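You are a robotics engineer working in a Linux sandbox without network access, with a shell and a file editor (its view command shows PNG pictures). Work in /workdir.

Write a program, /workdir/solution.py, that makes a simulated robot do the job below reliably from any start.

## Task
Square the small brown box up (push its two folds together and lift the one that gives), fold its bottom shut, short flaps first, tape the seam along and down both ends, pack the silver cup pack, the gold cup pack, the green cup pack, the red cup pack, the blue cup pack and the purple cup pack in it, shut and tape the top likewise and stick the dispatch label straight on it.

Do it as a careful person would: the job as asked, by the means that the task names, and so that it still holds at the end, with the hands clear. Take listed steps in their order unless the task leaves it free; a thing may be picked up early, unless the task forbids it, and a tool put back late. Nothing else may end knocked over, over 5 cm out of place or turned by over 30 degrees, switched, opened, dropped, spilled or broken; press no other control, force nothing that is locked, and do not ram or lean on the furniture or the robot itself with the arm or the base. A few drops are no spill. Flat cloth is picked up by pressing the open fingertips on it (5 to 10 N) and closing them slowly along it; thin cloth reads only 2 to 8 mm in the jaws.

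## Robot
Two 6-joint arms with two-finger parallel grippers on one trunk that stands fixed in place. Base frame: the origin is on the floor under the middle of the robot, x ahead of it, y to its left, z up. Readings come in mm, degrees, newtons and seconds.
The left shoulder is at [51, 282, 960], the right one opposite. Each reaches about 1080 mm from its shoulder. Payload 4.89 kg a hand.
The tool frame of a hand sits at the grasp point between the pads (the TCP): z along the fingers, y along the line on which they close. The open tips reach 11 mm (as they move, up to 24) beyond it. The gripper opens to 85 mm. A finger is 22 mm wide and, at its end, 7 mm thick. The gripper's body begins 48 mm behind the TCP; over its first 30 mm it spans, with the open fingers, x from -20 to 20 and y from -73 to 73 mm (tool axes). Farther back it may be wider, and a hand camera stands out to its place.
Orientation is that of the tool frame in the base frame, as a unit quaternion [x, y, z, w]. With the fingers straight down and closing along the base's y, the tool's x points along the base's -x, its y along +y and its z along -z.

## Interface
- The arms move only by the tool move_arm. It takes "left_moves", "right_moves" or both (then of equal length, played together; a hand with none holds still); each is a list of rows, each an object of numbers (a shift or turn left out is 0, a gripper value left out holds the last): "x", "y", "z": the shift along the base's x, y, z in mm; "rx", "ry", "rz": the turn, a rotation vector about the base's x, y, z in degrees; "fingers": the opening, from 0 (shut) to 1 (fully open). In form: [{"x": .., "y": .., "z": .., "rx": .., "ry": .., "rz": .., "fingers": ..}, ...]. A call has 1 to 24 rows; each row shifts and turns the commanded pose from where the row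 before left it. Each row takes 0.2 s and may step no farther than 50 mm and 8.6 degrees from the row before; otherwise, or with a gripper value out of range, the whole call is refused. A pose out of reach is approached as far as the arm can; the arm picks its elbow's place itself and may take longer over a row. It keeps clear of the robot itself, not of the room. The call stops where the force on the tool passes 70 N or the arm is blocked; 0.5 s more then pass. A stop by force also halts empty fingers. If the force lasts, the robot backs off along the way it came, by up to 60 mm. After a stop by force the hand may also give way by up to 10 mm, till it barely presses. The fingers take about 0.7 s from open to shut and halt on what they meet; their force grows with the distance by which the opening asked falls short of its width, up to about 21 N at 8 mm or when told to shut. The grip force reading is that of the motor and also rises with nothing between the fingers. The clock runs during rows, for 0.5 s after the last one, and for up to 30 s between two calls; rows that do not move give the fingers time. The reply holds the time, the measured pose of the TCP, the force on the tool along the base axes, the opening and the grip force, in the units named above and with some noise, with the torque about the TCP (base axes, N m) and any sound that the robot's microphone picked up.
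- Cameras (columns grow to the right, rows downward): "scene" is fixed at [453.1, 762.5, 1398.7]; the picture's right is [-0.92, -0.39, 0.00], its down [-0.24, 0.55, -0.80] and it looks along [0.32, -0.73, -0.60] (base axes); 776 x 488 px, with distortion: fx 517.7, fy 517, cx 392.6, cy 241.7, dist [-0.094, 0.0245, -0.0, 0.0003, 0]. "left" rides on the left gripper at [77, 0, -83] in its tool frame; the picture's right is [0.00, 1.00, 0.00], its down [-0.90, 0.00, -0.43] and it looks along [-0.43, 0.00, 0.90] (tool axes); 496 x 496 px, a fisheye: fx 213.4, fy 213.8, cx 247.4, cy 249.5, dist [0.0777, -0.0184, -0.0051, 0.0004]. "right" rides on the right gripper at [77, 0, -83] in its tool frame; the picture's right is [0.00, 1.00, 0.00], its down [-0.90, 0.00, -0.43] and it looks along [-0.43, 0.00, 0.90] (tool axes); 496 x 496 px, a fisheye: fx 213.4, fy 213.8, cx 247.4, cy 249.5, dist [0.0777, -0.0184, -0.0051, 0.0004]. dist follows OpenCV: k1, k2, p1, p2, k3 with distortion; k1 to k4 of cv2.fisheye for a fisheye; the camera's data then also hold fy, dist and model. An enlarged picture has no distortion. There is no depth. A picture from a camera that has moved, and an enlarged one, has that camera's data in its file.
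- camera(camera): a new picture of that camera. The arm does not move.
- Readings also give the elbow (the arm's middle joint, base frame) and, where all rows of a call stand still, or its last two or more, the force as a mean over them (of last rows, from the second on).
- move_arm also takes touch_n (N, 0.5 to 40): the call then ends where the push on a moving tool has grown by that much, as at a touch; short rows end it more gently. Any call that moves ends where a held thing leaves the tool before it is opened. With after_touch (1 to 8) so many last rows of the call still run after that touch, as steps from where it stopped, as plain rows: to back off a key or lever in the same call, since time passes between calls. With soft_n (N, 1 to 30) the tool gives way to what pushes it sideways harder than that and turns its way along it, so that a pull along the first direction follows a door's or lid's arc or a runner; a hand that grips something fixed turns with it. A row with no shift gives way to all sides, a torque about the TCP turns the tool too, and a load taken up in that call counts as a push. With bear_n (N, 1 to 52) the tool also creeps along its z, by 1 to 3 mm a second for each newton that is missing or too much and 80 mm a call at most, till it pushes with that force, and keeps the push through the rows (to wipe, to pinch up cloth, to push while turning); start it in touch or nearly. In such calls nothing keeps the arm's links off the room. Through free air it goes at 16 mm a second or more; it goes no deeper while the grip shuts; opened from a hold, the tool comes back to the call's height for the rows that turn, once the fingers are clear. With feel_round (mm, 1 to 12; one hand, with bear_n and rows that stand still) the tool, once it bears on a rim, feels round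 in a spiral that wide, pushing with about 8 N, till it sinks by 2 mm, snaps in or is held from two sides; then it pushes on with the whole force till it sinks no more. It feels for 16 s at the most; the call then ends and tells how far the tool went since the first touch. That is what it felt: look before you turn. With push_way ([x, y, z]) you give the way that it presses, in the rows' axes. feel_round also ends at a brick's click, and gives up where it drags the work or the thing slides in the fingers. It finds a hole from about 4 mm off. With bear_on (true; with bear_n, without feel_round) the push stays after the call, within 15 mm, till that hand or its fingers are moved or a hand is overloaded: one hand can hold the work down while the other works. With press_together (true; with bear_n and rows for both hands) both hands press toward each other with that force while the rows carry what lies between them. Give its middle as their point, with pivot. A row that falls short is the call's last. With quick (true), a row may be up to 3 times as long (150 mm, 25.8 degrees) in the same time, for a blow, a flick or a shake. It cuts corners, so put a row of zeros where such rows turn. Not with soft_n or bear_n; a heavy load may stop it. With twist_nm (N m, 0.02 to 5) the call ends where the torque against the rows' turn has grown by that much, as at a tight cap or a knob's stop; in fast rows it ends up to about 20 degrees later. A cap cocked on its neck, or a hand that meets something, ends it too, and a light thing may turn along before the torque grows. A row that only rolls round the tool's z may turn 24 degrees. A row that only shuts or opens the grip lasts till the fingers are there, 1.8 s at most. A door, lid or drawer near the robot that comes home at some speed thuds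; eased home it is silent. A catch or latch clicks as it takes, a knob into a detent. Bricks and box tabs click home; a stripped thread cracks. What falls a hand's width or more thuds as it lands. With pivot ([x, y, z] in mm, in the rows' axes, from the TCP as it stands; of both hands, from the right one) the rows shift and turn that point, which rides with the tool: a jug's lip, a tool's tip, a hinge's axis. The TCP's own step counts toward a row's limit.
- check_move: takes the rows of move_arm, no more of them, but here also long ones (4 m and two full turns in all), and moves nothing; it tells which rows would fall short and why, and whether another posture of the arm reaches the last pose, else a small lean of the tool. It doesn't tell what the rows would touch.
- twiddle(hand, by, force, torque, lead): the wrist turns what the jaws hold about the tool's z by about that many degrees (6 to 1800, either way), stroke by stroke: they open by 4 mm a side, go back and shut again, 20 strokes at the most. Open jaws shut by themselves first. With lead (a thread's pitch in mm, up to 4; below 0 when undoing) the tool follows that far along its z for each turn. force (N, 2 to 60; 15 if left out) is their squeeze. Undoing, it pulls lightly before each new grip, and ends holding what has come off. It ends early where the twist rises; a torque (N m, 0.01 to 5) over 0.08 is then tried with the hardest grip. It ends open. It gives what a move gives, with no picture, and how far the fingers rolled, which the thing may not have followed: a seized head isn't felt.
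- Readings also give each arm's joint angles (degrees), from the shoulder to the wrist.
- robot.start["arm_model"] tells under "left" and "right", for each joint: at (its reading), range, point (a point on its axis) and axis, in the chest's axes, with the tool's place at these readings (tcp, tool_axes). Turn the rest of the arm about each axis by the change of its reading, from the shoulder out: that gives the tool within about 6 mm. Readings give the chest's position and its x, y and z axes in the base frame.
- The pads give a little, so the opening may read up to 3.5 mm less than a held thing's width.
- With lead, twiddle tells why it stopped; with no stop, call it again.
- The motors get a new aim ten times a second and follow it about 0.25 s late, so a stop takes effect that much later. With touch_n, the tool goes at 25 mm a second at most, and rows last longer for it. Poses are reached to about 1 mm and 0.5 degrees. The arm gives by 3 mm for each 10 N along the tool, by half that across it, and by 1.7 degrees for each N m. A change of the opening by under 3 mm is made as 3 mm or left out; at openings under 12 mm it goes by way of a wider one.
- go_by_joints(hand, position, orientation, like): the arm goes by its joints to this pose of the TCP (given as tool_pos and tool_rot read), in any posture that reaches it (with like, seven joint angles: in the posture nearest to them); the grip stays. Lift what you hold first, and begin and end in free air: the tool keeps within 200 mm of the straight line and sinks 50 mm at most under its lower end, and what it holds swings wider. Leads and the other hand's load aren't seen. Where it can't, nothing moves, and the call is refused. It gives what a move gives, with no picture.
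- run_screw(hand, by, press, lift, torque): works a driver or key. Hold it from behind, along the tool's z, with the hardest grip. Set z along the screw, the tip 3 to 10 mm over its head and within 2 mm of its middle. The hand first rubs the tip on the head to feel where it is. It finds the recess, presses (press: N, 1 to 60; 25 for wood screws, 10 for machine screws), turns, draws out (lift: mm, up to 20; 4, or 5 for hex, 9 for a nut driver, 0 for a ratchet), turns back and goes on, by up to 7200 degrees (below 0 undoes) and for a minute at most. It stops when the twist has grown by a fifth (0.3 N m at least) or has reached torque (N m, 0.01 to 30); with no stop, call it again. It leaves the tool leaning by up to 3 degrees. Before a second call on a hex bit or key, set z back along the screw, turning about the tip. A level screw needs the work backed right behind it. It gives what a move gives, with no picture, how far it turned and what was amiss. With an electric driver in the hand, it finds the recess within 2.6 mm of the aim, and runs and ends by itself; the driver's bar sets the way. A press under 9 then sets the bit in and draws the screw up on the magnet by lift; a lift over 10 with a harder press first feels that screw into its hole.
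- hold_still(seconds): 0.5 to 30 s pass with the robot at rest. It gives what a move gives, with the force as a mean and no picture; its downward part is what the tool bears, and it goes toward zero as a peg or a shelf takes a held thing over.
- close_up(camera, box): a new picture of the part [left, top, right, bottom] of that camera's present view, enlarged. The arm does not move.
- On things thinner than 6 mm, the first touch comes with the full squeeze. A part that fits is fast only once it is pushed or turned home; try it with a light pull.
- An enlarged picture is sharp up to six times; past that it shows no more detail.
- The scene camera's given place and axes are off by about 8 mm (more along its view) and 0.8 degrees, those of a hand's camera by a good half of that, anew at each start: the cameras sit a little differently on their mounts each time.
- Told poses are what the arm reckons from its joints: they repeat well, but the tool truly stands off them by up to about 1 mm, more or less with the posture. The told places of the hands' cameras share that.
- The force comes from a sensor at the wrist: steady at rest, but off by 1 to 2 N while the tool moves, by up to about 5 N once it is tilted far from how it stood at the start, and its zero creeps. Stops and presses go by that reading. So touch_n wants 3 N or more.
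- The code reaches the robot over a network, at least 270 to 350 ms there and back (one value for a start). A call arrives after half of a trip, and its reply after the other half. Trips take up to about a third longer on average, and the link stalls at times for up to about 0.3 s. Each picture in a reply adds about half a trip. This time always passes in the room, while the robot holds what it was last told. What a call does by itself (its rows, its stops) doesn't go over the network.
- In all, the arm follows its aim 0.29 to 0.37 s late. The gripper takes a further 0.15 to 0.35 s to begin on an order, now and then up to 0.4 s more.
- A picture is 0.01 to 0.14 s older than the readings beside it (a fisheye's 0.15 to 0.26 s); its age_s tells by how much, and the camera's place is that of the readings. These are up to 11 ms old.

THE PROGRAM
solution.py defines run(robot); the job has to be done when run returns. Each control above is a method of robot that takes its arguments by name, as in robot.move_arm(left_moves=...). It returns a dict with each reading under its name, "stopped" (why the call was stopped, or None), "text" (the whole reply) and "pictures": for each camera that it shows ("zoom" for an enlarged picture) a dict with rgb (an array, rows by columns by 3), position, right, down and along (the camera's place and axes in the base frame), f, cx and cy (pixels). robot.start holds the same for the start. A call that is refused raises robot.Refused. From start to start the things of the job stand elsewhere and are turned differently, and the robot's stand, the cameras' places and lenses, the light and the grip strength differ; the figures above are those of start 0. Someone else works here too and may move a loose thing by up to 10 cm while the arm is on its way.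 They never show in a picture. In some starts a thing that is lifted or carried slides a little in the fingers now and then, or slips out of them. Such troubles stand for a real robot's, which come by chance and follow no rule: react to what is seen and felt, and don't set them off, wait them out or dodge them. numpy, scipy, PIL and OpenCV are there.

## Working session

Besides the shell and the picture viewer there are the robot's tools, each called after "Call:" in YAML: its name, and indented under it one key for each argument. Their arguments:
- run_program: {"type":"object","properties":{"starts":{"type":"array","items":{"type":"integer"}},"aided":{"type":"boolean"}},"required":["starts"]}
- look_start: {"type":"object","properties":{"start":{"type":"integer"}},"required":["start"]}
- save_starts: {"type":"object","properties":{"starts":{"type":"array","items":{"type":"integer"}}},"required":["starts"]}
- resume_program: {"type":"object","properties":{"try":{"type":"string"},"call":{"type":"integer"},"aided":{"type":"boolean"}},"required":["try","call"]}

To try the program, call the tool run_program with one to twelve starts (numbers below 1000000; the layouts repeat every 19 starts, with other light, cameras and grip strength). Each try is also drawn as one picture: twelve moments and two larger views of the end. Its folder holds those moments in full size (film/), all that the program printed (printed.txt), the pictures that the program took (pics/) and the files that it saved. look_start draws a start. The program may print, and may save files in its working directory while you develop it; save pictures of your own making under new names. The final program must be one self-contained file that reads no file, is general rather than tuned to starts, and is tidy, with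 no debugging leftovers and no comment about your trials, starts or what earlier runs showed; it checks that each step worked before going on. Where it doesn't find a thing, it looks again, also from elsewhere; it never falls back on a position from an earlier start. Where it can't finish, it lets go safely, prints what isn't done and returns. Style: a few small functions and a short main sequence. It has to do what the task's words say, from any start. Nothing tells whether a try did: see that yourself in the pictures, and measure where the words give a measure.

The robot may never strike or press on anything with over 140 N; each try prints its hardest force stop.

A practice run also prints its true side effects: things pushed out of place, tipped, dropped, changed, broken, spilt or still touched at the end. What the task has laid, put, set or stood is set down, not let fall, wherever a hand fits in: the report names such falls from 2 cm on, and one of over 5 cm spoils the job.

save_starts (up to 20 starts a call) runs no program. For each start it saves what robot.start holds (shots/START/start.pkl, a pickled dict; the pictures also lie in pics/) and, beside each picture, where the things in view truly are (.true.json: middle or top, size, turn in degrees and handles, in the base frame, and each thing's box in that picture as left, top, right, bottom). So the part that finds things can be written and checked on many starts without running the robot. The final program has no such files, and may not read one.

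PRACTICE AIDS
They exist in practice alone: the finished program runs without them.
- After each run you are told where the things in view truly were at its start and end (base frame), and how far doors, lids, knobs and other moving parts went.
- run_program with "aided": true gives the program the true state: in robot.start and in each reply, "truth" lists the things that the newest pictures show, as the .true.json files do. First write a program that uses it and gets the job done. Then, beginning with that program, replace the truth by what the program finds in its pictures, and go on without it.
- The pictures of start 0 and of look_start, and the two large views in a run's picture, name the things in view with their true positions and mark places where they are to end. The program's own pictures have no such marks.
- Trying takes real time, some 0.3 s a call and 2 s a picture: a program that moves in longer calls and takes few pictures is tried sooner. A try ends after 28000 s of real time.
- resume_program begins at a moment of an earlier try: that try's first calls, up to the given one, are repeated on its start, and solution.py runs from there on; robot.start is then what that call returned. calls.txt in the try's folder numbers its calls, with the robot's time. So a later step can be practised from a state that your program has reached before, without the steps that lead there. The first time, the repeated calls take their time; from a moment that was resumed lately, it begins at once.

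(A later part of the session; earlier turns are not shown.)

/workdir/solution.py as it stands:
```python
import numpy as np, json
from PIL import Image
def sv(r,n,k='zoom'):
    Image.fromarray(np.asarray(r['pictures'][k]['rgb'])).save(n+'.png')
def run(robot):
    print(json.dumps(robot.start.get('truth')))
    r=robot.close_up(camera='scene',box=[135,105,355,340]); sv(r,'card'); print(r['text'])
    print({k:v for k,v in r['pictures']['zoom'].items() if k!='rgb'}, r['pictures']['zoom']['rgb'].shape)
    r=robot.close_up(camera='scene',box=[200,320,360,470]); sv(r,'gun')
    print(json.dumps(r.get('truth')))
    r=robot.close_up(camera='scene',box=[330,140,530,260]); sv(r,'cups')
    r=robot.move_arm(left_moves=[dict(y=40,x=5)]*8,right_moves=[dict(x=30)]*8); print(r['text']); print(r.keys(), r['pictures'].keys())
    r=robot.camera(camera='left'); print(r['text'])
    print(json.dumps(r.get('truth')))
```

Call:
run_program:
  starts: [1]
  aided: true

```text
start 1: the program ran to its end; ended at 5 s after 5 calls; force stops 0; side effects: none; picture: runs/002_start1/film.png
truly, at the start (base frame, mm): small brown box middle [765.0, 290.0, 742.0], turned -90.0 degrees; silver cup pack middle [615.0, -101.0, 774.0], turned -43.0 degrees; small brown box inside top [720.0, 290.0, 833.0], turned -90.0 degrees; gold cup pack middle [734.0, -74.0, 774.0], turned -174.0 degrees; green cup pack middle [830.0, -95.0, 774.0], turned -81.0 degrees; red cup pack middle [652.0, -217.0, 774.0], turned -124.0 degrees; blue cup pack middle [813.0, -228.0, 774.0], turned 87.0 degrees; purple cup pack middle [910.0, -250.0, 774.0], turned -121.0 degrees; dispatch label middle [940.0, -130.0, 815.0], turned -90.0 degrees; small brown box back bottom flap middle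 [669.0, 110.0, 752.0], turned to 0.0 degrees (shut 90.0, open 0.0); small brown box front bottom flap middle [669.0, 290.0, 742.0], turned to 0.0 degrees (shut 90.0, open 0.0); small brown box left bottom flap middle [673.0, 330.0, 749.0], turned to 0.0 degrees (shut 90.0, open 0.0); small brown box right bottom flap middle [673.0, 70.0, 745.0], turned to -0.0 degrees (shut 90.0, open 0.0); small brown box back wall middle [765.0, 110.0, 752.0], turned to 178.0 degrees (shut 90.0, open 0.0); small brown box left wall middle [765.0, 330.0, 749.0], turned to 2.0 degrees (shut 90.0, open 0.0); label feeder middle [966.0, -130.0, 777.0], turned -90.0 degrees
truly, at the end (base frame, mm): small brown box middle [765.0, 290.0, 742.0], turned -90.0 degrees; silver cup pack middle [615.0, -101.0, 774.0], turned -43.0 degrees; small brown box inside top [720.0, 290.0, 833.0], turned -90.0 degrees; gold cup pack middle [734.0, -74.0, 774.0], turned -174.0 degrees; green cup pack middle [830.0, -95.0, 774.0], turned -81.0 degrees; red cup pack middle [652.0, -217.0, 774.0], turned -124.0 degrees; blue cup pack middle [813.0, -228.0, 774.0], turned 87.0 degrees; purple cup pack middle [910.0, -250.0, 774.0], turned -121.0 degrees; dispatch label middle [940.0, -130.0, 815.0], turned -90.0 degrees; label feeder middle [966.0, -130.0, 777.0], turned -90.0 degrees; red tape gun middle [789.0, 542.0, 769.0], turned -10.0 degrees; small brown box left bottom flap middle [673.0, 330.0, 749.0], turned to 0.0 degrees (shut 90.0, open 0.0); small brown box left wall middle [765.0, 330.0, 749.0], turned to 2.0 degrees (shut 90.0, open 0.0); small brown box front bottom flap middle [669.0, 290.0, 742.0], turned to 0.0 degrees (shut 90.0, open 0.0); small brown box right top flap middle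 [857.0, 70.0, 745.0], turned to -0.0 degrees (shut 90.0, open 0.0)
truly, parts that move: small brown box back bottom flap turns from 90 (shut) to 0 (open) degrees: 0 at the start, 0 to 0 on the way, 0 at the end; small brown box front bottom flap turns from 90 (shut) to 0 (open) degrees: 0 at the start, 0 to 0 on the way, 0 at the end; small brown box left bottom flap turns from 90 (shut) to 0 (open) degrees: 0 at the start, 0 to 0 on the way, 0 at the end; small brown box right bottom flap turns from 90 (shut) to 0 (open) degrees: -0 at the start, -0 to -0 on the way, -0 at the end; small brown box back wall turns from 90 (shut) to 0 (open) degrees: 178 at the start, 178 to 178 on the way, 178 at the end; small brown box left wall turns from 90 (shut) to 0 (open) degrees: 2 at the start, 2 to 2 on the way, 2 at the end; small brown box right top flap turns from 90 (shut) to 0 (open) degrees: -0 at the start, -0 to -0 on the way, -0 at the end
t_torque', 'right_gripper_width', 'right_grip_force', 'right_joint angles', 'right_elbow', "left joints allow a turn about the tool's z of", "right joints allow a turn about the tool's z of", 'chest position', 'chest axes', 'truth', 'pictures']) dict_keys([])
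taken
[{"name": "small brown box", "centre": [765.0, 290.0, 742.0], "size": [260.0, 101.0, 4.0], "yaw": -90.0, "tilt": 0, "foot_top_z": [740.0, 743.0]}, {"name": "silver cup pack", "centre": [615.0, -101.0, 774.0], "size": [52.0, 52.0, 68.0], "yaw": -43.0, "tilt": 0, "foot_top_z": [740.0, 808.0]}, {"name": "small brown box inside", "top": [720.0, 290.0, 833.0], "size": [248.0, 168.0], "yaw": -90.0}, {"name": "gold cup pack", "centre": [734.0, -74.0, 774.0], "size": [52.0, 52.0, 68.0], "yaw": -174.0, "tilt": 0, "foot_top_z": [740.0, 808.0]}, {"name": "green cup pack", "centre": [830.0, -95.0, 774.0], "size": [52.0, 52.0, 68.0], "yaw": -81.0, "tilt": 0, "foot_top_z": [740.0, 808.0]}, {"name": "red cup pack", "centre": [652.0, -217.0, 774.0], "size": [52.0, 52.0, 68.0], "yaw": -124.0, "tilt": 0, "foot_top_z": [740.0, 808.0]}, {"name": "blue cup pack", "centre": [813.0, -228.0, 774.0], "size": [52.0, 52.0, 68.0], "yaw": 87.0, "tilt": 0, "foot_top_z": [740.0, 808.0]}, {"name": "purple cup pack", "centre": [910.0, -250.0, 774.0], "size": [52.0, 52.0, 68.0], "yaw": -121.0, "tilt": 0, "foot_top_z": [740.0, 808.0]}, {"name": "dispatch label", "centre": [940.0, -130.0, 815.0], "size": [91.0, 114.0, 0.0], "yaw": -90.0, "tilt": 0, "foot_top_z": [814.0, 816.0]}, {"name": "label feeder", "centre": [966.0, -130.0, 777.0], "size": [120.0, 118.0, 75.0], "yaw": -90.0, "tilt": 0, "foot_top_z": [740.0, 815.0]}, {"name": "red tape gun", "centre": [789.0, 542.0, 769.0], "size": [307.0, 125.0, 58.0], "yaw": -10.0, "tilt": 0, "foot_top_z": [740.0, 798.0], "handles": [[694.0, 541.0, 769.0]]}, {"name": "small brown box left bottom flap", "centre": [673.0, 330.0, 749.0], "handles": [[635.0, 301.0, 750.0]], "moves": "turns", "axis": [0.0, -1.0, 0.03], "pivot": [718.0, 330.0, 749.0], "now": 0.0, "shut_open":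 [90.0, 0.0]}, {"name": "small brown box left wall", "centre": [765.0, 330.0, 749.0], "moves": "turns", "axis": [-1.0, 0.0, 0.0], "pivot": [765.0, 240.0, 750.0], "now": 2.0, "shut_open": [90.0, 0.0]}, {"name": "small brown box front bottom flap", "centre": [669.0, 290.0, 742.0], "handles": [[631.0, 332.0, 742.0]], "moves": "turns", "axis": [0.0, 1.0, 0.0], "pivot": [714.0, 290.0, 742.0], "now": 0.0, "shut_open": [90.0, 0.0]}]
```

```bash
cd /workdir; ls -R runs/002_start1; cut -c1-400 runs/002_start1/printed.txt; cat runs/002_start1/calls.txt
```

```text
runs/002_start1:
calls.txt
card.png
cups.png
film
film.png
gun.png
pics
printed.txt
solution.py

runs/002_start1/film:
00_0s.png
01_0s.png
02_0s.png
03_5s.png
04_5s.png
05_5s.png
06_5s.png
07_5s.png
08_5s.png
09_5s.png
10_5s.png
11_5s.png

runs/002_start1/pics:
000_left.json
000_left.png
000_right.json
000_right.png
000_scene.json
000_scene.png
001_zoom.json
001_zoom.png
002_zoom.json
002_zoom.png
003_zoom.json
003_zoom.png
005_left.json
005_left.png
[{"name": "small brown box", "centre": [765.0, 290.0, 742.0], "size": [260.0, 101.0, 4.0], "yaw": -90.0, "tilt": 0, "foot_top_z": [740.0, 743.0]}, {"name": "silver cup pack", "centre": [615.0, -101.0, 774.0], "size": [52.0, 52.0, 68.0], "yaw": -43.0, "tilt": 0, "foot_top_z": [740.0, 808.0]}, {"name": "small brown box inside", "top": [720.0, 290.0, 833.0], "size": [248.0, 168.0], "yaw": -90.0}, {"n
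2.03 times; it has an f, cx and cy of its own
{'position': array([ 274.7,  977.7, 1610.5]), 'right': array([-0.8685, -0.4957,  0.    ]), 'down': array([-0.2959,  0.5184, -0.8023]), 'along': array([ 0.3977, -0.6968, -0.5969]), 'f': 1225.7, 'cx': 693.2, 'cy': 283.7, 'age_s': 0.082} (487, 776, 3)
[{"name": "small brown box", "centre": [765.0, 290.0, 742.0], "size": [260.0, 101.0, 4.0], "yaw": -90.0, "tilt": 0, "foot_top_z": [740.0, 743.0]}, {"name": "silver cup pack", "centre": [615.0, -101.0, 774.0], "size": [52.0, 52.0, 68.0], "yaw": -43.0, "tilt": 0, "foot_top_z": [740.0, 808.0]}, {"name": "small brown box inside", "top": [720.0, 290.0, 833.0], "size": [248.0, 168.0], "yaw": -90.0}, {"n
time_s: 4.8
left_tool_pos: [621.3, 536.9, 1087.5]
left_tool_rot: [0.0, 1.0, -0.002, 0.0]
left_contact_force: [-0.3, 0.6, 0.2]
left_ft_torque: [-0.09, -0.05, 0.0]
left_gripper_width: 85.3
left_grip_force: 0.0
left_joint angles: [-25.3, 9.3, 0.0, 87.9, 97.1, 89.8, -25.3]
left_elbow: [124.9, 443.1, 1379.0]
right_tool_pos: [891.5, -271.6, 1029.5]
right_tool_rot: [0.0, 1.0, 0.0, 0.0]
right_contact_force: [0.4, -0.3, 0.1]
right_ft_torque: [0.05, 0.01, 0.05]
right_gripper_width: 85.3
right_grip_force: 0.1
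right_joint angles: [1.0, 54.9, 0.0, 25.2, 80.1, 90.0, 1.0]
right_elbow: [408.1, -407.1, 1204.0]
left joints allow a turn about the tool's z of: [150.0, -200.0]
right joints allow a turn about the tool's z of: [170.0, -170.0]
chest position: [-0.2, 0.1, 959.9]
chest axes: [[1.0, 0.0002, 0.0], [-0.0002, 1.0, -0.0001], [0.0, 0.0001, 1.0]]
dict_keys(['stopped', 'text', 'time_s', 'left_tool_pos', 'left_tool_rot', 'left_contact_force', 'left_ft_torque', 'left_gripper_width', 'left_grip_force', 'left_joint angles', 'left_elbow', 'right_tool_pos', 'right_tool_rot', 'right_contact_force', 'right_ft_torque', 'right_gripper_width', 'right_grip_force', 'right_joint angles', 'right_elbow', "left joints allow a turn about the tool's z of", "r
taken
[{"name": "small brown box", "centre": [765.0, 290.0, 742.0], "size": [260.0, 101.0, 4.0], "yaw": -90.0, "tilt": 0, "foot_top_z": [740.0, 743.0]}, {"name": "silver cup pack", "centre": [615.0, -101.0, 774.0], "size": [52.0, 52.0, 68.0], "yaw": -43.0, "tilt": 0, "foot_top_z": [740.0, 808.0]}, {"name": "small brown box inside", "top": [720.0, 290.0, 833.0], "size": [248.0, 168.0], "yaw": -90.0}, {"n
1 0.2 s close_up
2 1.1 s close_up
3 1.8 s close_up
4 4.8 s move_arm
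5 5.1 s camera
```

View /workdir/runs/002_start1/film.png

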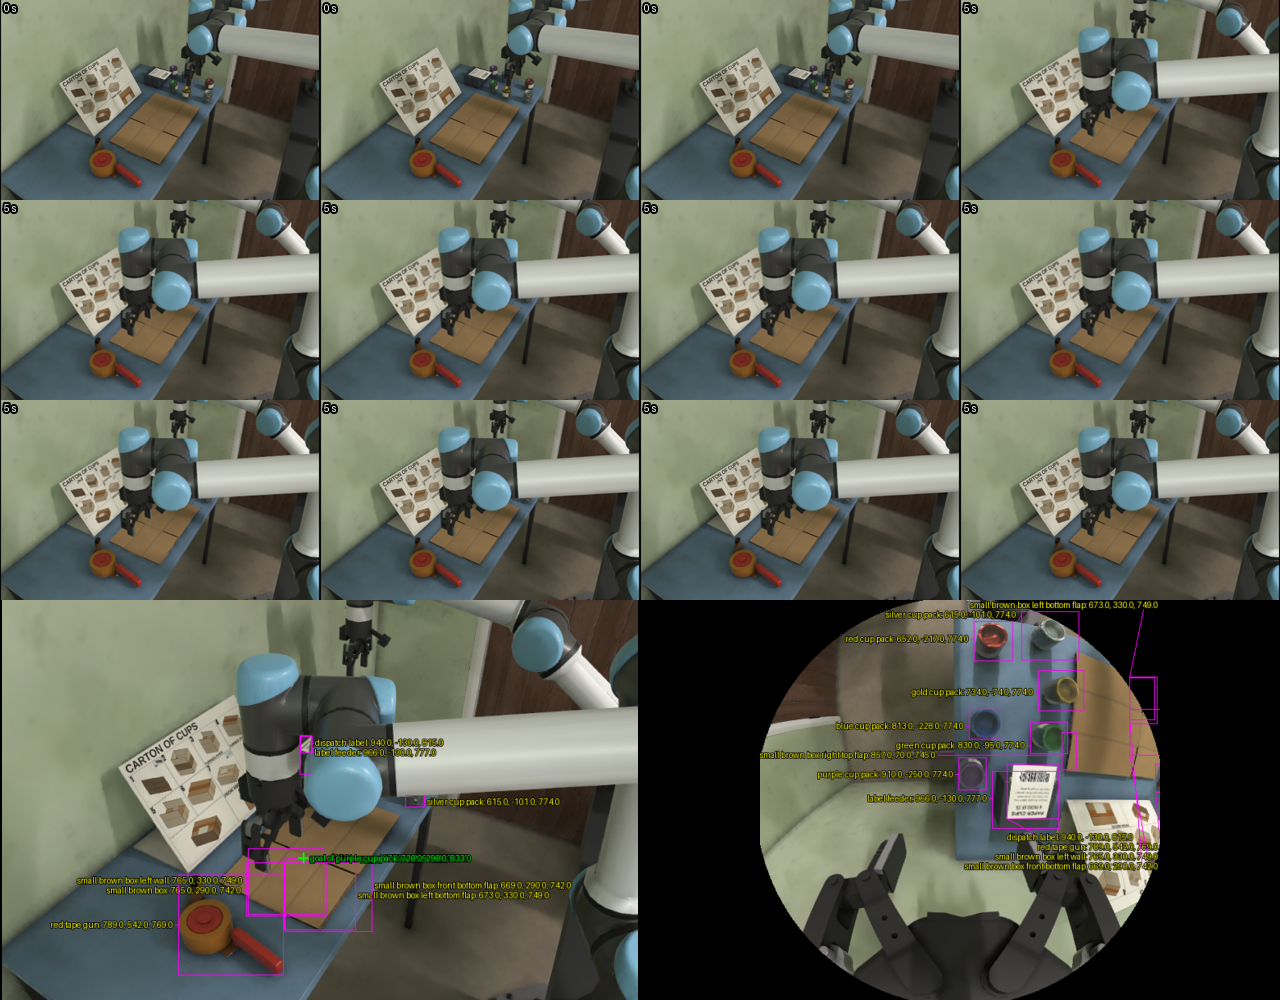

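View /workdir/runs/002_start1/card.png

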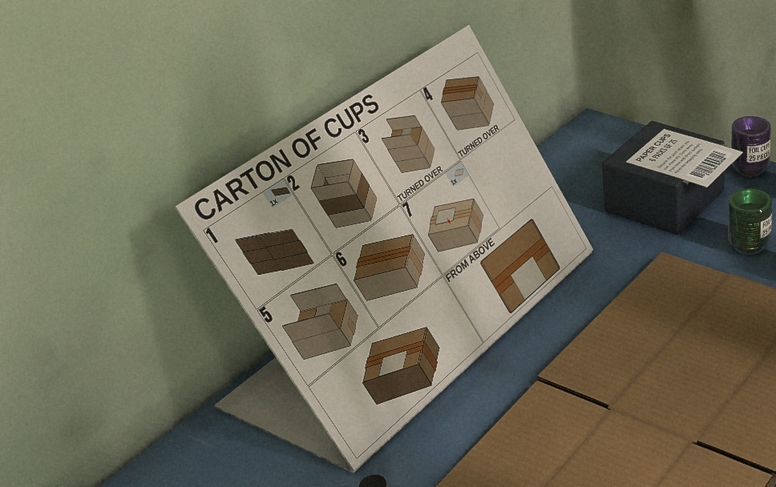

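View /workdir/runs/002_start1/gun.png

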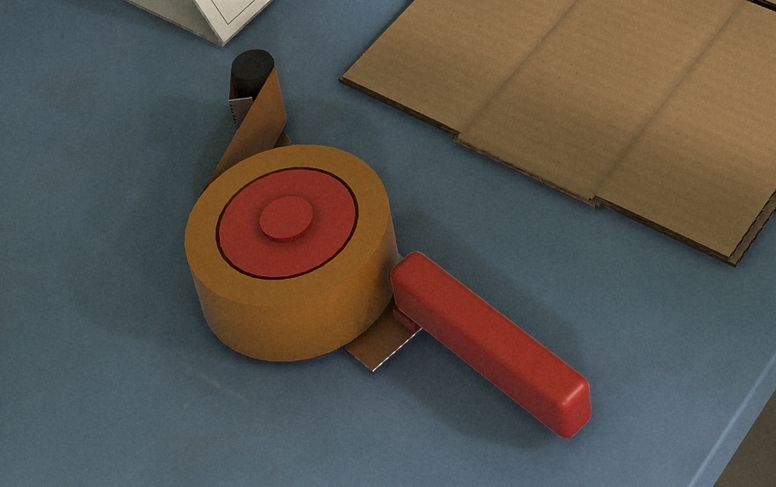

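View /workdir/runs/002_start1/cups.png

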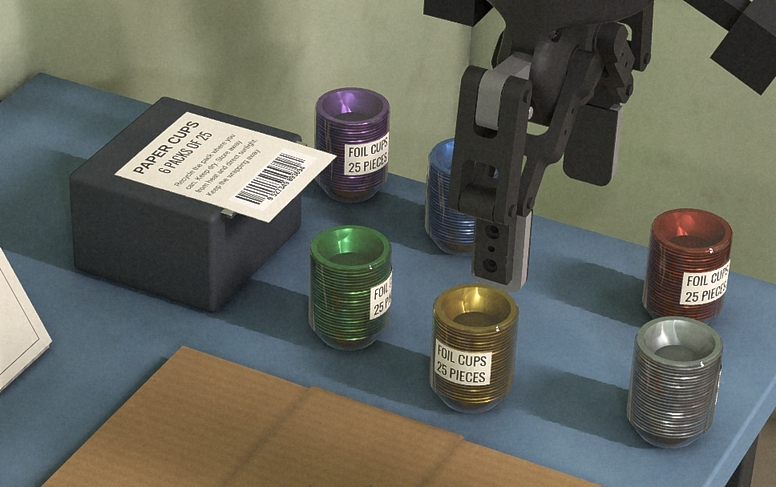

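View /workdir/runs/002_start1/pics/005_left.png

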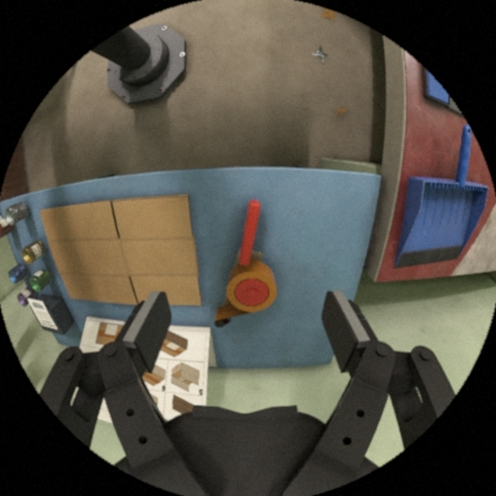

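```bash
mkdir -p /workdir/dev; cd /workdir/dev; cat > lib0.py <<'E'
import numpy as np, json, pickle, cv2
from PIL import Image
from scipy.spatial.transform import Rotation as Rot
A=lambda *a: np.array(a,float)
def unit(v):
    v=np.asarray(v,float); return v/np.linalg.norm(v)
def frame(z,y=None,x=None):
    z=unit(z)
    if y is not None:
        y=np.asarray(y,float); y=unit(y-z*(y@z)); x=np.cross(y,z)
    else:
        x=np.asarray(x,float); x=unit(x-z*(x@z)); y=np.cross(z,x)
    return np.column_stack([x,y,z])
def rot(ax,deg): return Rot.from_rotvec(unit(ax)*np.radians(deg)).as_matrix()
DOWN=frame([0,0,-1],y=[0,1,0])
class Bot:
    def __init__(s,robot):
        s.r=robot; s.last=robot.start; s.cmd={}; s.truth={}
        for h in('left','right'): s.sync(h)
        s.take(robot.start)
    def take(s,r):
        if 'left_tool_pos' in r: s.last=r
        for t in r.get('truth',[]) or []: s.truth[t['name']]=t
        return r
    def pos(s,h): return np.array(s.last[h+'_tool_pos'],float)
    def R(s,h): return Rot.from_quat(s.last[h+'_tool_rot']).as_matrix()
    def F(s,h): return np.array(s.last[h+'_contact_force'],float)
    def sync(s,h): s.cmd[h]=(s.pos(h),s.R(h))
    def path(s,ways,v=40,w=8,n=None,**kw):
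        """ways: {hand:[(pos,R,fingers),...]} equal lengths"""
        hs=list(ways); rows={h:[] for h in hs}; cur={h:s.cmd[h] for h in hs}
        for i in range(len(ways[hs[0]])):
            seg={}; k=1
            for h in hs:
                p,R,f=(list(ways[h][i])+[None,None])[:3]
                p=cur[h][0] if p is None else np.asarray(p,float); R=cur[h][1] if R is None else R
                d=p-cur[h][0]; rv=Rot.from_matrix(R@cur[h][1].T).as_rotvec(degrees=True)
                k=max(k,int(np.ceil(np.linalg.norm(d)/v-1e-6)),int(np.ceil(np.linalg.norm(rv)/w-1e-6)))
                seg[h]=(d,rv,f); cur[h]=(p,R)
            if n: k=max(k,n)
            for h in hs:
                d,rv,f=seg[h]
                row=dict(zip(('x','y','z','rx','ry','rz'),map(float,np.r_[d,rv]/k)))
                if f is not None: row['fingers']=float(f)
                rows[h]+=[dict(row) for _ in range(k)]
        N=len(rows[hs[0]]); per=int(np.ceil(N/np.ceil(N/24)))
        for i in range(0,N,per):
            r=s.take(s.r.move_arm(**{h+'_moves':rows[h][i:i+per] for h in hs},**kw))
            if r['stopped']:
                print('STOP',r['stopped'])
                for h in hs: s.sync(h)
                return r
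        s.cmd.update(cur)
        if any(k in kw for k in('bear_n','soft_n')):
            for h in hs: s.sync(h)
        return r
    def go(s,h,p=None,R=None,f=None,**kw): return s.path({h:[(p,R,f)]},**kw)
    def by(s,h,d,**kw): return s.go(h,s.cmd[h][0]+np.asarray(d,float),**kw)
    def grip(s,h,f): return s.take(s.r.move_arm(**{h+'_moves':[dict(fingers=float(f))]}))
    def joints(s,h,p,R,like=None):
        kw={} if like is None else dict(like=list(map(float,like)))
        r=s.take(s.r.go_by_joints(hand=h,position=[float(x) for x in p],orientation=[float(x) for x in Rot.from_matrix(R).as_quat()],**kw)); s.sync(h); return r
    def cam(s,c,name=None):
        r=s.take(s.r.camera(camera=c)); p=r['pictures'][c]
        if name: savepic(p,name)
        return p
    def zoom(s,c,box,name=None):
        r=s.take(s.r.close_up(camera=c,box=[int(x) for x in box])); p=r['pictures']['zoom']
        if name: savepic(p,name)
        return p
    def show(s,tag='',hs=('left','right')):
        L=s.last
        print(tag,'t=%.1f'%L['time_s'],*['| %s p=%s F=%s T=%s w=%.1f g=%.1f'%(h[0],L[h+'_tool_pos'],L[h+'_contact_force'],L[h+'_ft_torque'],L[h+'_gripper_width'],L[h+'_grip_force']) for h in hs])
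        extra=[l for l in L['text'].split('\n') if not l.startswith(('time_s','left','right','chest'))]
        if extra: print('   ',extra)
    def tr(s,*keys):
        for n,t in s.truth.items():
            if any(k in n for k in keys): print('   T',n.replace('small brown ',''),{k:v for k,v in t.items() if k not in('name','box','moves','shut_open')})
def savepic(p,name):
    Image.fromarray(np.asarray(p['rgb'])).save(name+'.png')
    json.dump({k:(v.tolist() if hasattr(v,'tolist') else v) for k,v in p.items() if k!='rgb'},open(name+'.json','w'))
CAM=A(77,0,-83); CAMDIR=unit([-0.43,0,0.90])
def cam_pose(eye,target,right):
    """tool pose for the camera at eye looking at target, picture right along 'right'"""
    al=unit(np.asarray(target,float)-eye); y=np.asarray(right,float); y=unit(y-al*(y@al))
    C=np.column_stack([y,np.cross(al,y),al])
    Ct=np.column_stack([A(0,1,0),np.cross(CAMDIR,A(0,1,0)),CAMDIR])
    R=C@Ct.T
    return np.asarray(eye,float)-R@CAM,R
E
cat > mk.sh <<'E'
#!/bin/bash
cd /workdir/dev; cat "$@" > /workdir/solution.py
E
chmod +x mk.sh
cat > e1.py <<'E'
def run(robot):
    b=Bot(robot)
    # card
    p,R=cam_pose(A(780,250,1100),A(1000,250,880),[0,1,0]); print(p)
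    b.go('left',p,R); b.show(); b.cam('left','card0')
    b.zoom('left',[100,120,400,360],'card1')
    b.zoom('left',[150,130,260,260],'card2')
    b.zoom('left',[240,130,350,260],'card3')
    b.go('left',A(780,400,1050),DOWN)
    for i,(eye,right) in enumerate([(A(800,550,1020),[0,1,0]),(A(830,700,930),[0,1,0]),(A(900,620,960),[0,1,0]),(A(780,420,940),[0,1,0])]):
        p,R=cam_pose(eye,A(830,540,770),right)
        b.go('left',p,R); b.show(); b.cam('left','gun%d'%i); b.zoom('left',[120,100,380,360],'gunz%d'%i); b.tr('gun','tape')
E
./mk.sh lib0.py e1.py
```

```text
(no output)
```

Call:
run_program:
  starts: [1]
  aided: true

```text
start 1: the program ran to its end; ended at 20 s after 18 calls; force stops 0; side effects: none; picture: runs/003_start1/film.png
truly, at the start (base frame, mm): small brown box middle [765.0, 290.0, 742.0], turned -90.0 degrees; silver cup pack middle [615.0, -101.0, 774.0], turned -43.0 degrees; small brown box inside top [720.0, 290.0, 833.0], turned -90.0 degrees; gold cup pack middle [734.0, -74.0, 774.0], turned -174.0 degrees; green cup pack middle [830.0, -95.0, 774.0], turned -81.0 degrees; red cup pack middle [652.0, -217.0, 774.0], turned -124.0 degrees; blue cup pack middle [813.0, -228.0, 774.0], turned 87.0 degrees; purple cup pack middle [910.0, -250.0, 774.0], turned -121.0 degrees; dispatch label middle [940.0, -130.0, 815.0], turned -90.0 degrees; small brown box back bottom flap middle [669.0, 110.0, 752.0], turned to 0.0 degrees (shut 90.0, open 0.0); small brown box front bottom flap middle [669.0, 290.0, 742.0], turned to 0.0 degrees (shut 90.0, open 0.0); small brown box left bottom flap middle [673.0, 330.0, 749.0], turned to 0.0 degrees (shut 90.0, open 0.0); small brown box right bottom flap middle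 [673.0, 70.0, 745.0], turned to -0.0 degrees (shut 90.0, open 0.0); small brown box back wall middle [765.0, 110.0, 752.0], turned to 178.0 degrees (shut 90.0, open 0.0); small brown box left wall middle [765.0, 330.0, 749.0], turned to 2.0 degrees (shut 90.0, open 0.0); label feeder middle [966.0, -130.0, 777.0], turned -90.0 degrees
truly, at the end (base frame, mm): small brown box middle [765.0, 290.0, 742.0], turned -90.0 degrees; silver cup pack middle [615.0, -101.0, 774.0], turned -43.0 degrees; small brown box inside top [720.0, 290.0, 833.0], turned -90.0 degrees; gold cup pack middle [734.0, -74.0, 774.0], turned -174.0 degrees; green cup pack middle [830.0, -95.0, 774.0], turned -81.0 degrees; red cup pack middle [652.0, -217.0, 774.0], turned -124.0 degrees; blue cup pack middle [813.0, -228.0, 774.0], turned 87.0 degrees; purple cup pack middle [910.0, -250.0, 774.0], turned -121.0 degrees; dispatch label middle [940.0, -130.0, 815.0], turned -90.0 degrees; red tape gun middle [789.0, 542.0, 769.0], turned -10.0 degrees; small brown box left wall middle [765.0, 330.0, 749.0], turned to 2.0 degrees (shut 90.0, open 0.0); small brown box left top flap middle [857.0, 330.0, 749.0], turned to 0.0 degrees (shut 90.0, open 0.0); small brown box left bottom flap middle [673.0, 330.0, 749.0], turned to 0.0 degrees (shut 90.0, open 0.0); small brown box front top flap middle [861.0, 290.0, 742.0], turned to 0.0 degrees (shut 90.0, open 0.0); small brown box front bottom flap middle [669.0, 290.0, 742.0], turned to 0.0 degrees (shut 90.0, open 0.0); carton leaflet middle [1084.0, 220.0, 873.0], turned -90.0 degrees
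truly, parts that move: small brown box back bottom flap turns from 90 (shut) to 0 (open) degrees: 0 at the start, 0 to 0 on the way, 0 at the end; small brown box front bottom flap turns from 90 (shut) to 0 (open) degrees: 0 at the start, 0 to 0 on the way, 0 at the end; small brown box left bottom flap turns from 90 (shut) to 0 (open) degrees: 0 at the start, 0 to 0 on the way, 0 at the end; small brown box right bottom flap turns from 90 (shut) to 0 (open) degrees: -0 at the start, -0 to -0 on the way, -0 at the end; small brown box back wall turns from 90 (shut) to 0 (open) degrees: 178 at the start, 178 to 178 on the way, 178 at the end; small brown box left wall turns from 90 (shut) to 0 (open) degrees: 2 at the start, 2 to 2 on the way, 2 at the end; small brown box front top flap turns from 90 (shut) to 0 (open) degrees: 0 at the start, 0 to 0 on the way, 0 at the end; small brown box left top flap turns from 90 (shut) to 0 (open) degrees: 0 at the start, 0 to 0 on the way, 0 at the end
[ 880.25501808  250.         1047.39837122]
 t=2.5 | l p=[879.7, 250.2, 1047.4] F=[-0.3, -0.2, -0.3] T=[0.03, -0.05, 0.0] w=85.3 g=0.0 | r p=[652.1, -271.6, 1029.2] F=[0.1, 0.0, -0.5] T=[0.01, 0.0, 0.01] w=85.3 g=0.0
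 t=9.5 | l p=[845.6, 545.0, 917.1] F=[-0.7, 0.7, -0.5] T=[-0.12, -0.1, 0.03] w=85.3 g=0.0 | r p=[652.3, -271.5, 1029.1] F=[0.2, -0.6, 0.1] T=[0.1, -0.01, 0.02] w=85.3 g=0.0
   T red tape gun {'centre': [789.0, 542.0, 769.0], 'size': [307.0, 125.0, 58.0], 'yaw': -10.0, 'tilt': 0, 'foot_top_z': [740.0, 798.0], 'handles': [[694.0, 541.0, 769.0]]}
 t=12.2 | l p=[849.0, 564.6, 899.8] F=[-0.2, -0.4, -0.3] T=[0.02, -0.04, -0.01] w=85.3 g=0.2 | r p=[652.4, -271.2, 1029.0] F=[0.0, -0.2, -0.4] T=[0.02, -0.03, 0.03] w=85.3 g=0.0
   T red tape gun {'centre': [789.0, 542.0, 769.0], 'size': [307.0, 125.0, 58.0], 'yaw': -10.0, 'tilt': 0, 'foot_top_z': [740.0, 798.0], 'handles': [[694.0, 541.0, 769.0]]}
 t=14.7 | l p=[848.2, 563.6, 900.2] F=[0.3, -0.1, -0.3] T=[-0.01, 0.02, -0.01] w=85.3 g=0.2 | r p=[652.2, -271.6, 1029.0] F=[0.1, -0.3, -0.5] T=[0.05, -0.01, 0.04] w=85.3 g=0.1
   T red tape gun {'centre': [789.0, 542.0, 769.0], 'size': [307.0, 125.0, 58.0], 'yaw': -10.0, 'tilt': 0, 'foot_top_z': [740.0, 798.0], 'handles': [[694.0, 541.0, 769.0]]}
 t=19.0 | l p=[788.8, 464.0, 910.1] F=[-2.0, 0.9, 0.6] T=[-0.12, -0.15, -0.2] w=85.3 g=0.0 | r p=[652.2, -271.7, 1029.0] F=[0.3, -0.6, -0.6] T=[0.09, 0.01, 0.04] w=85.3 g=0.0
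   T red tape gun {'centre': [789.0, 542.0, 769.0], 'size': [307.0, 125.0, 58.0], 'yaw': -10.0, 'tilt': 0, 'foot_top_z': [740.0, 798.0], 'handles': [[694.0, 541.0, 769.0]]}
```

```bash
cd /workdir/dev; cat > mont.py <<'E'
#!/usr/bin/env python3
import sys,glob
from PIL import Image,ImageDraw
# mont.py cols width files...
cols=int(sys.argv[1]); w=int(sys.argv[2]); fs=sys.argv[3:]
ims=[Image.open(f).convert('RGB') for f in fs]
ims=[i.resize((w,int(i.height*w/i.width)),Image.LANCZOS) for i in ims]
rows=[ims[i:i+cols] for i in range(0,len(ims),cols)]
H=sum(max(i.height for i in r) for r in rows)
W=Image.new('RGB',(w*cols,H)); y=0;k=0
for r in rows:
    for j,i in enumerate(r):
        ImageDraw.Draw(i).text((3,3),fs[k].split('/')[-1][:-4],fill=(255,255,0)); k+=1
        W.paste(i,(j*w,y))
    y+=max(i.height for i in r)
W.save('/tmp/m.png')
E
chmod +x mont.py; cd ../runs/003_start1; /workdir/dev/mont.py 2 700 card0.png card1.png card2.png card3.png; cp /tmp/m.png /tmp/m1.png;  /workdir/dev/mont.py 2 700 gunz?.png
```

```text
(no output)
```

View /tmp/m1.png

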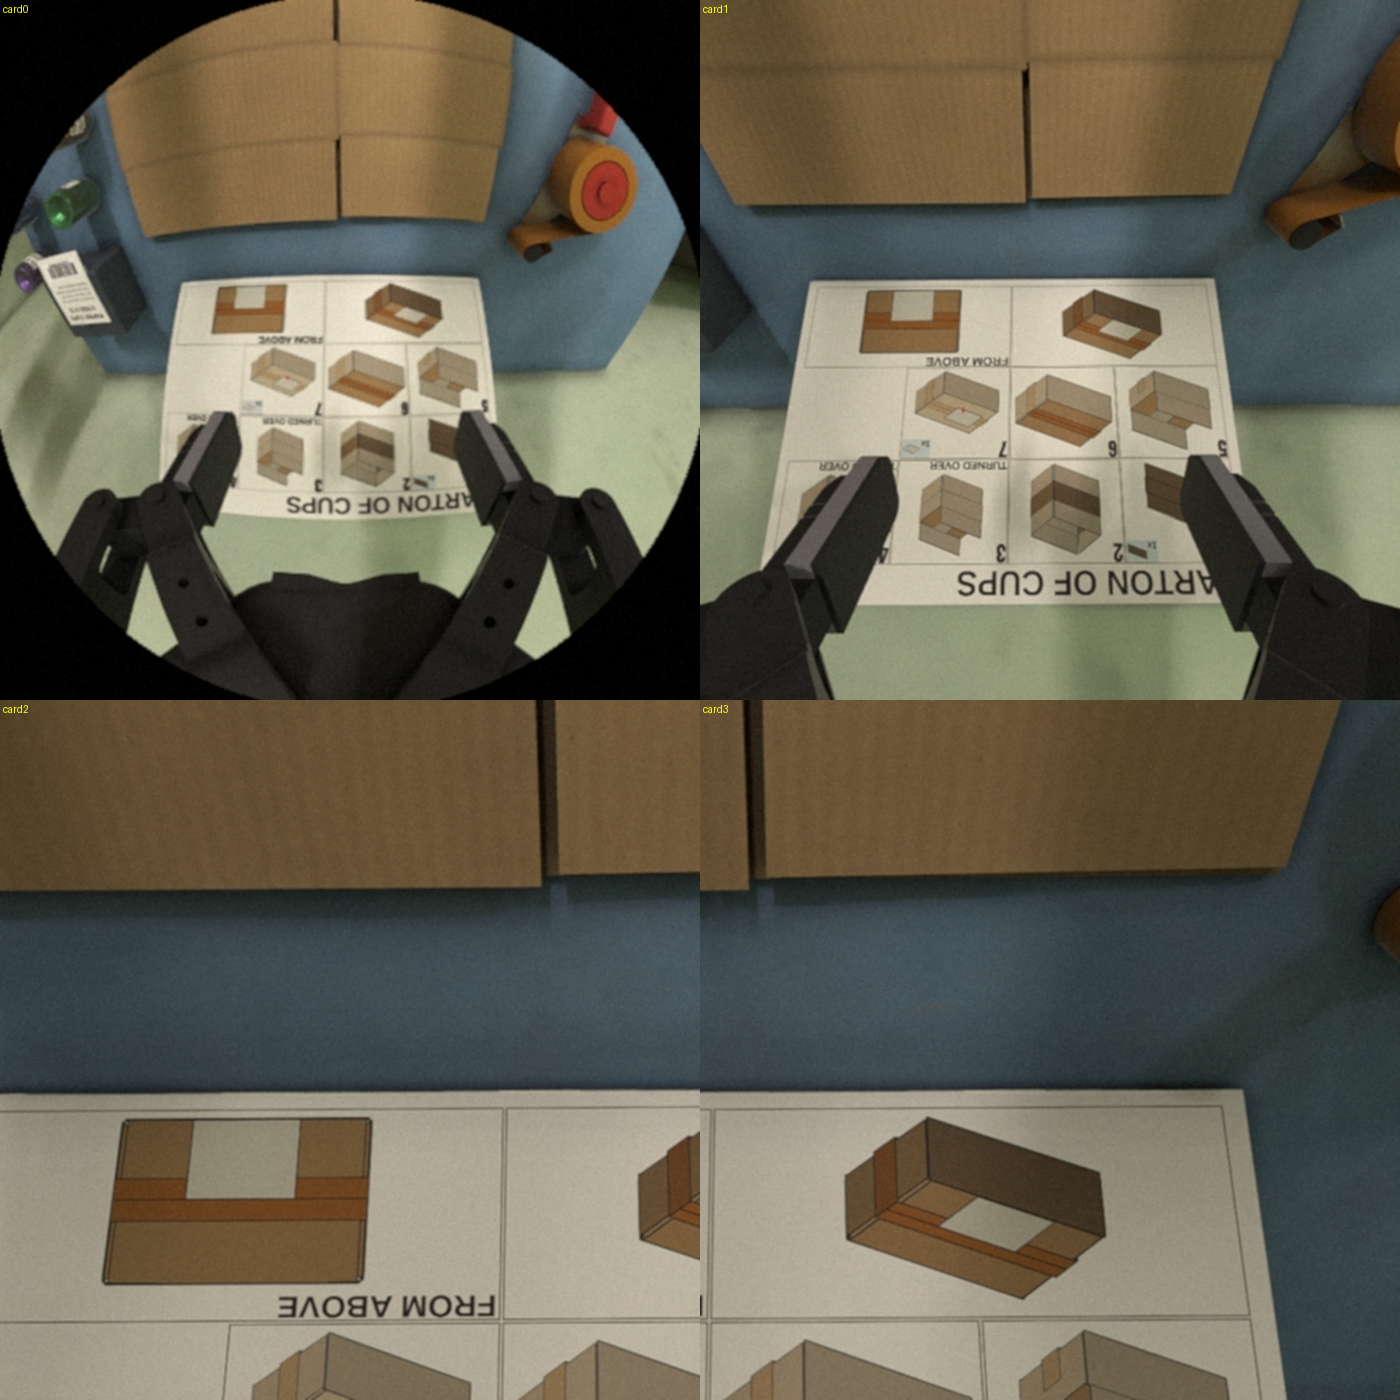

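View /tmp/m.png

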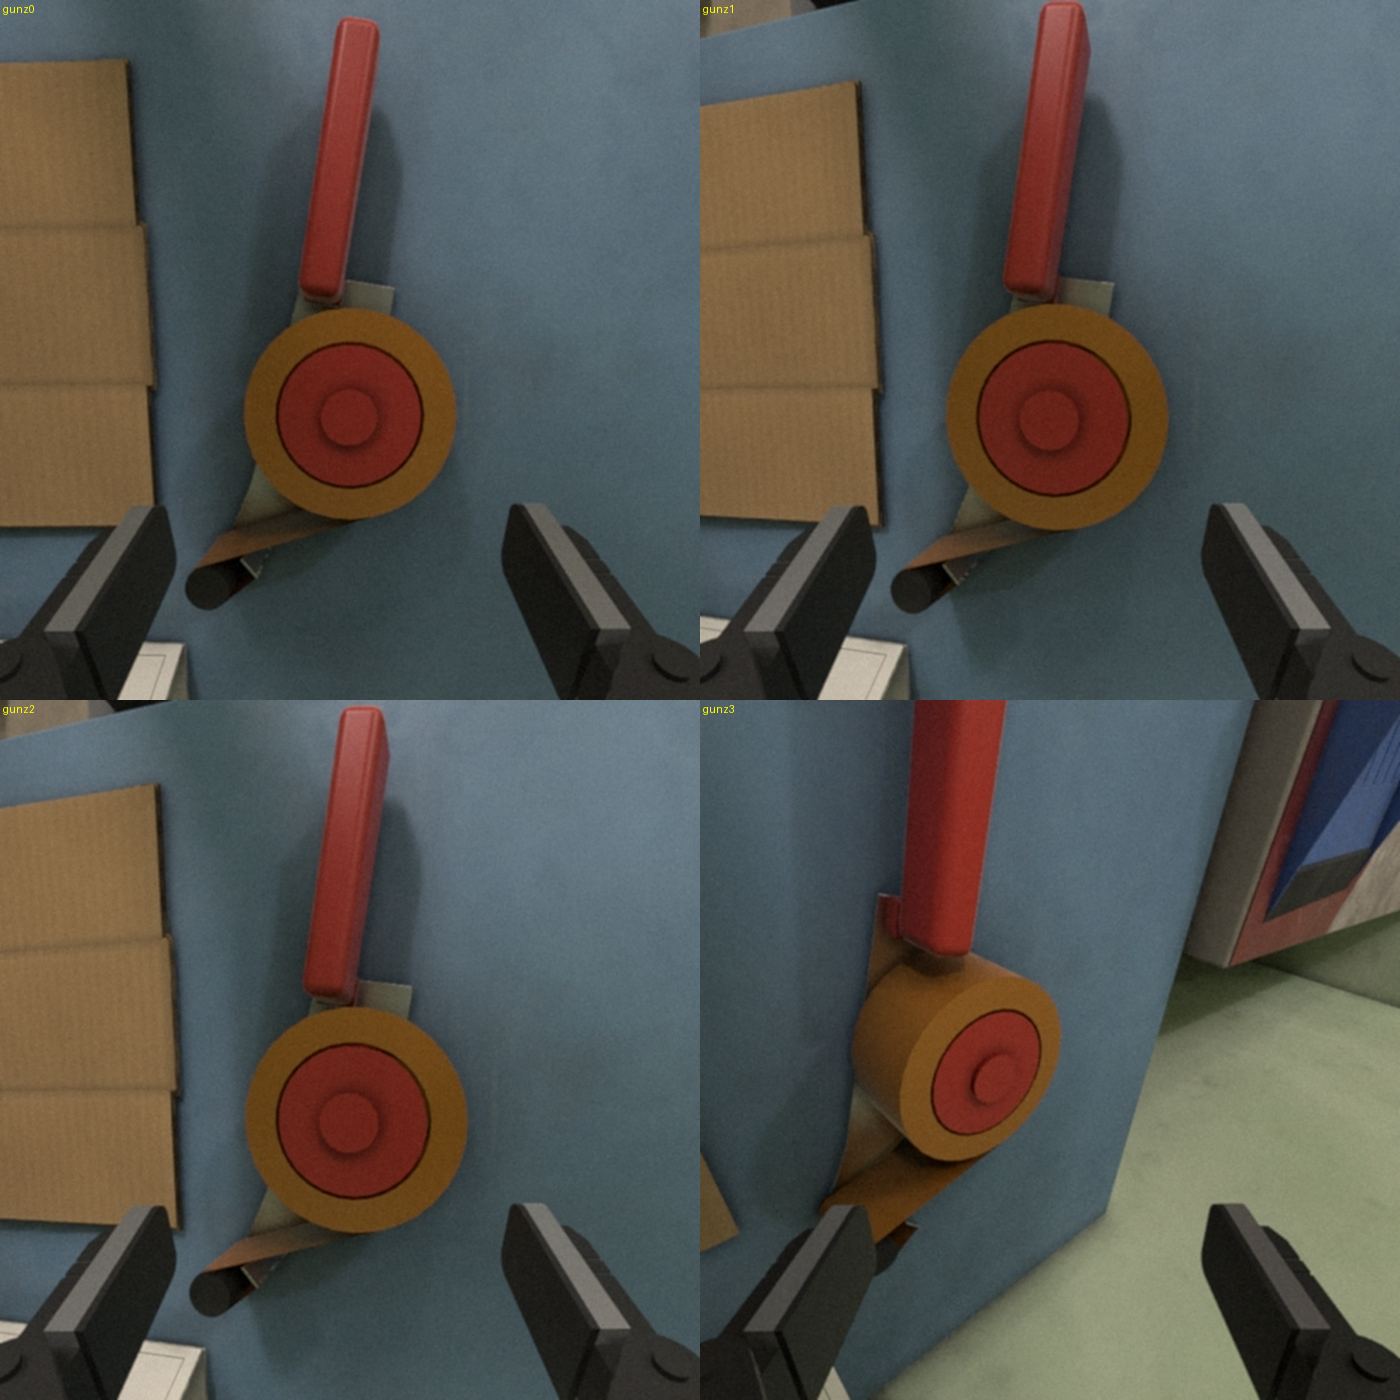

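```bash
cd /workdir; python3 -c "
import json,pickle
for s in range(19):
    T={}
    for c in ['scene','left','right']:
        for t in json.load(open(f'shots/{s}/pics/000_{c}.true.json'))['things']:
            T[t['name']]=t
    d=pickle.load(open(f'shots/{s}/start.pkl','rb'))
    print(s,d['left_tool_pos'],d['right_tool_pos'],d['left_tool_rot'],d['chest position'],d['pictures']['scene']['position'],round(d['pictures']['scene']['f']),[ (n,t['centre'],t['yaw'],t['size']) for n,t in T.items() if 'gun' in n or 'leaf' in n])
"; cd shots; /workdir/dev/mont.py 4 450 {0..15}/pics/000_left.png
```

```text
0 [645.1, 248.5, 1062.4] [562.4, -308.0, 1095.5] [0.001, 1.0, 0.0, 0.001] [-0.1, -0.1, 960.0] [ 453.1  762.5 1398.7] 518 []
1 [581.5, 216.1, 1087.4] [652.2, -271.6, 1029.1] [-0.001, 1.0, 0.0, 0.0] [-0.2, -0.0, 959.9] [ 274.7  977.7 1610.5] 604 []
2 [570.3, 358.4, 1071.9] [687.3, -288.0, 1025.6] [0.0, 1.0, 0.0, 0.0] [-0.1, -0.1, 959.7] [ 603.9  678.1 1645.1] 482 []
3 [520.6, 207.3, 1108.5] [602.4, -231.5, 1018.3] [0.0, 1.0, 0.0, 0.0] [0.1, -0.2, 960.1] [ 491.7  667.5 1491.1] 509 []
4 [679.0, 337.0, 1006.5] [540.0, -255.7, 1068.2] [0.0, 1.0, -0.001, 0.0] [0.1, -0.1, 960.0] [  24.6  840.9 2186.5] 604 []
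5 [621.7, 260.7, 1091.4] [617.0, -274.4, 1022.2] [0.0, 1.0, 0.0, 0.0] [-0.0, 0.1, 959.9] [ 520.7  670.  1438.9] 491 []
6 [606.5, 206.6, 1065.3] [607.3, -209.8, 1087.7] [-0.001, 1.0, 0.0, 0.001] [-0.1, 0.1, 960.1] [ 411.7  620.  1485.9] 604 []
7 [578.2, 212.3, 1050.9] [562.2, -254.3, 1029.2] [0.0, 1.0, 0.0, 0.0] [0.1, 0.1, 959.9] [ 399.3  725.8 1347.1] 523 []
8 [605.7, 208.6, 1098.9] [681.4, -344.7, 1069.5] [-0.001, 1.0, 0.0, 0.0] [0.0, 0.0, 960.0] [ 583.1  664.4 1523.8] 468 []
9 [581.7, 322.6, 1068.5] [521.9, -201.7, 1070.4] [0.0, 1.0, 0.0, 0.0] [-0.0, -0.1, 959.8] [ 394.9  748.2 1435.9] 541 []
10 [573.8, 188.1, 1022.5] [665.7, -310.3, 1008.1] [0.0, 1.0, 0.0, 0.0] [0.2, 0.2, 959.9] [ 544.6  736.9 1315.4] 491 []
11 [607.9, 155.7, 1045.4] [622.3, -301.2, 1017.0] [0.001, 1.0, 0.0, 0.0] [0.0, -0.1, 960.2] [ 545.7  677.7 1381.8] 477 []
12 [533.3, 172.7, 1060.0] [666.6, -278.5, 1037.5] [0.0, 1.0, 0.0, 0.0] [-0.1, 0.1, 960.0] [ 216.2  960.2 1607.6] 604 []
13 [550.7, 250.1, 1015.7] [623.3, -330.0, 1080.2] [0.0, 1.0, 0.0, 0.001] [0.1, -0.1, 960.0] [ 671.5  751.2 1425.1] 497 []
14 [515.8, 219.9, 1111.2] [651.2, -192.3, 1046.9] [0.0, 1.0, 0.0, 0.0] [0.0, 0.1, 959.9] [ 538.2  550.7 1620.9] 443 []
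15 [527.1, 189.6, 1031.7] [550.7, -253.1, 1112.6] [0.0, 1.0, -0.001, -0.001] [0.1, 0.1, 960.0] [ 461.   688.5 1900.1] 598 []
16 [581.8, 236.8, 1104.8] [553.0, -242.2, 1030.3] [-0.001, 1.0, -0.001, 0.001] [0.1, -0.1, 960.1] [ 569.   701.2 1554.8] 488 []
17 [601.2, 142.3, 1048.5] [611.7, -390.5, 1103.3] [-0.001, 1.0, 0.001, 0.0] [-0.3, -0.1, 960.1] [ 310.1 -452.6 1562. ] 534 []
18 [590.7, 352.6, 1056.9] [519.3, -211.2, 1037.3] [0.0, 1.0, 0.0, 0.0] [0.0, 0.1, 959.9] [ 512.3 -319.  1620.3] 483 []
```

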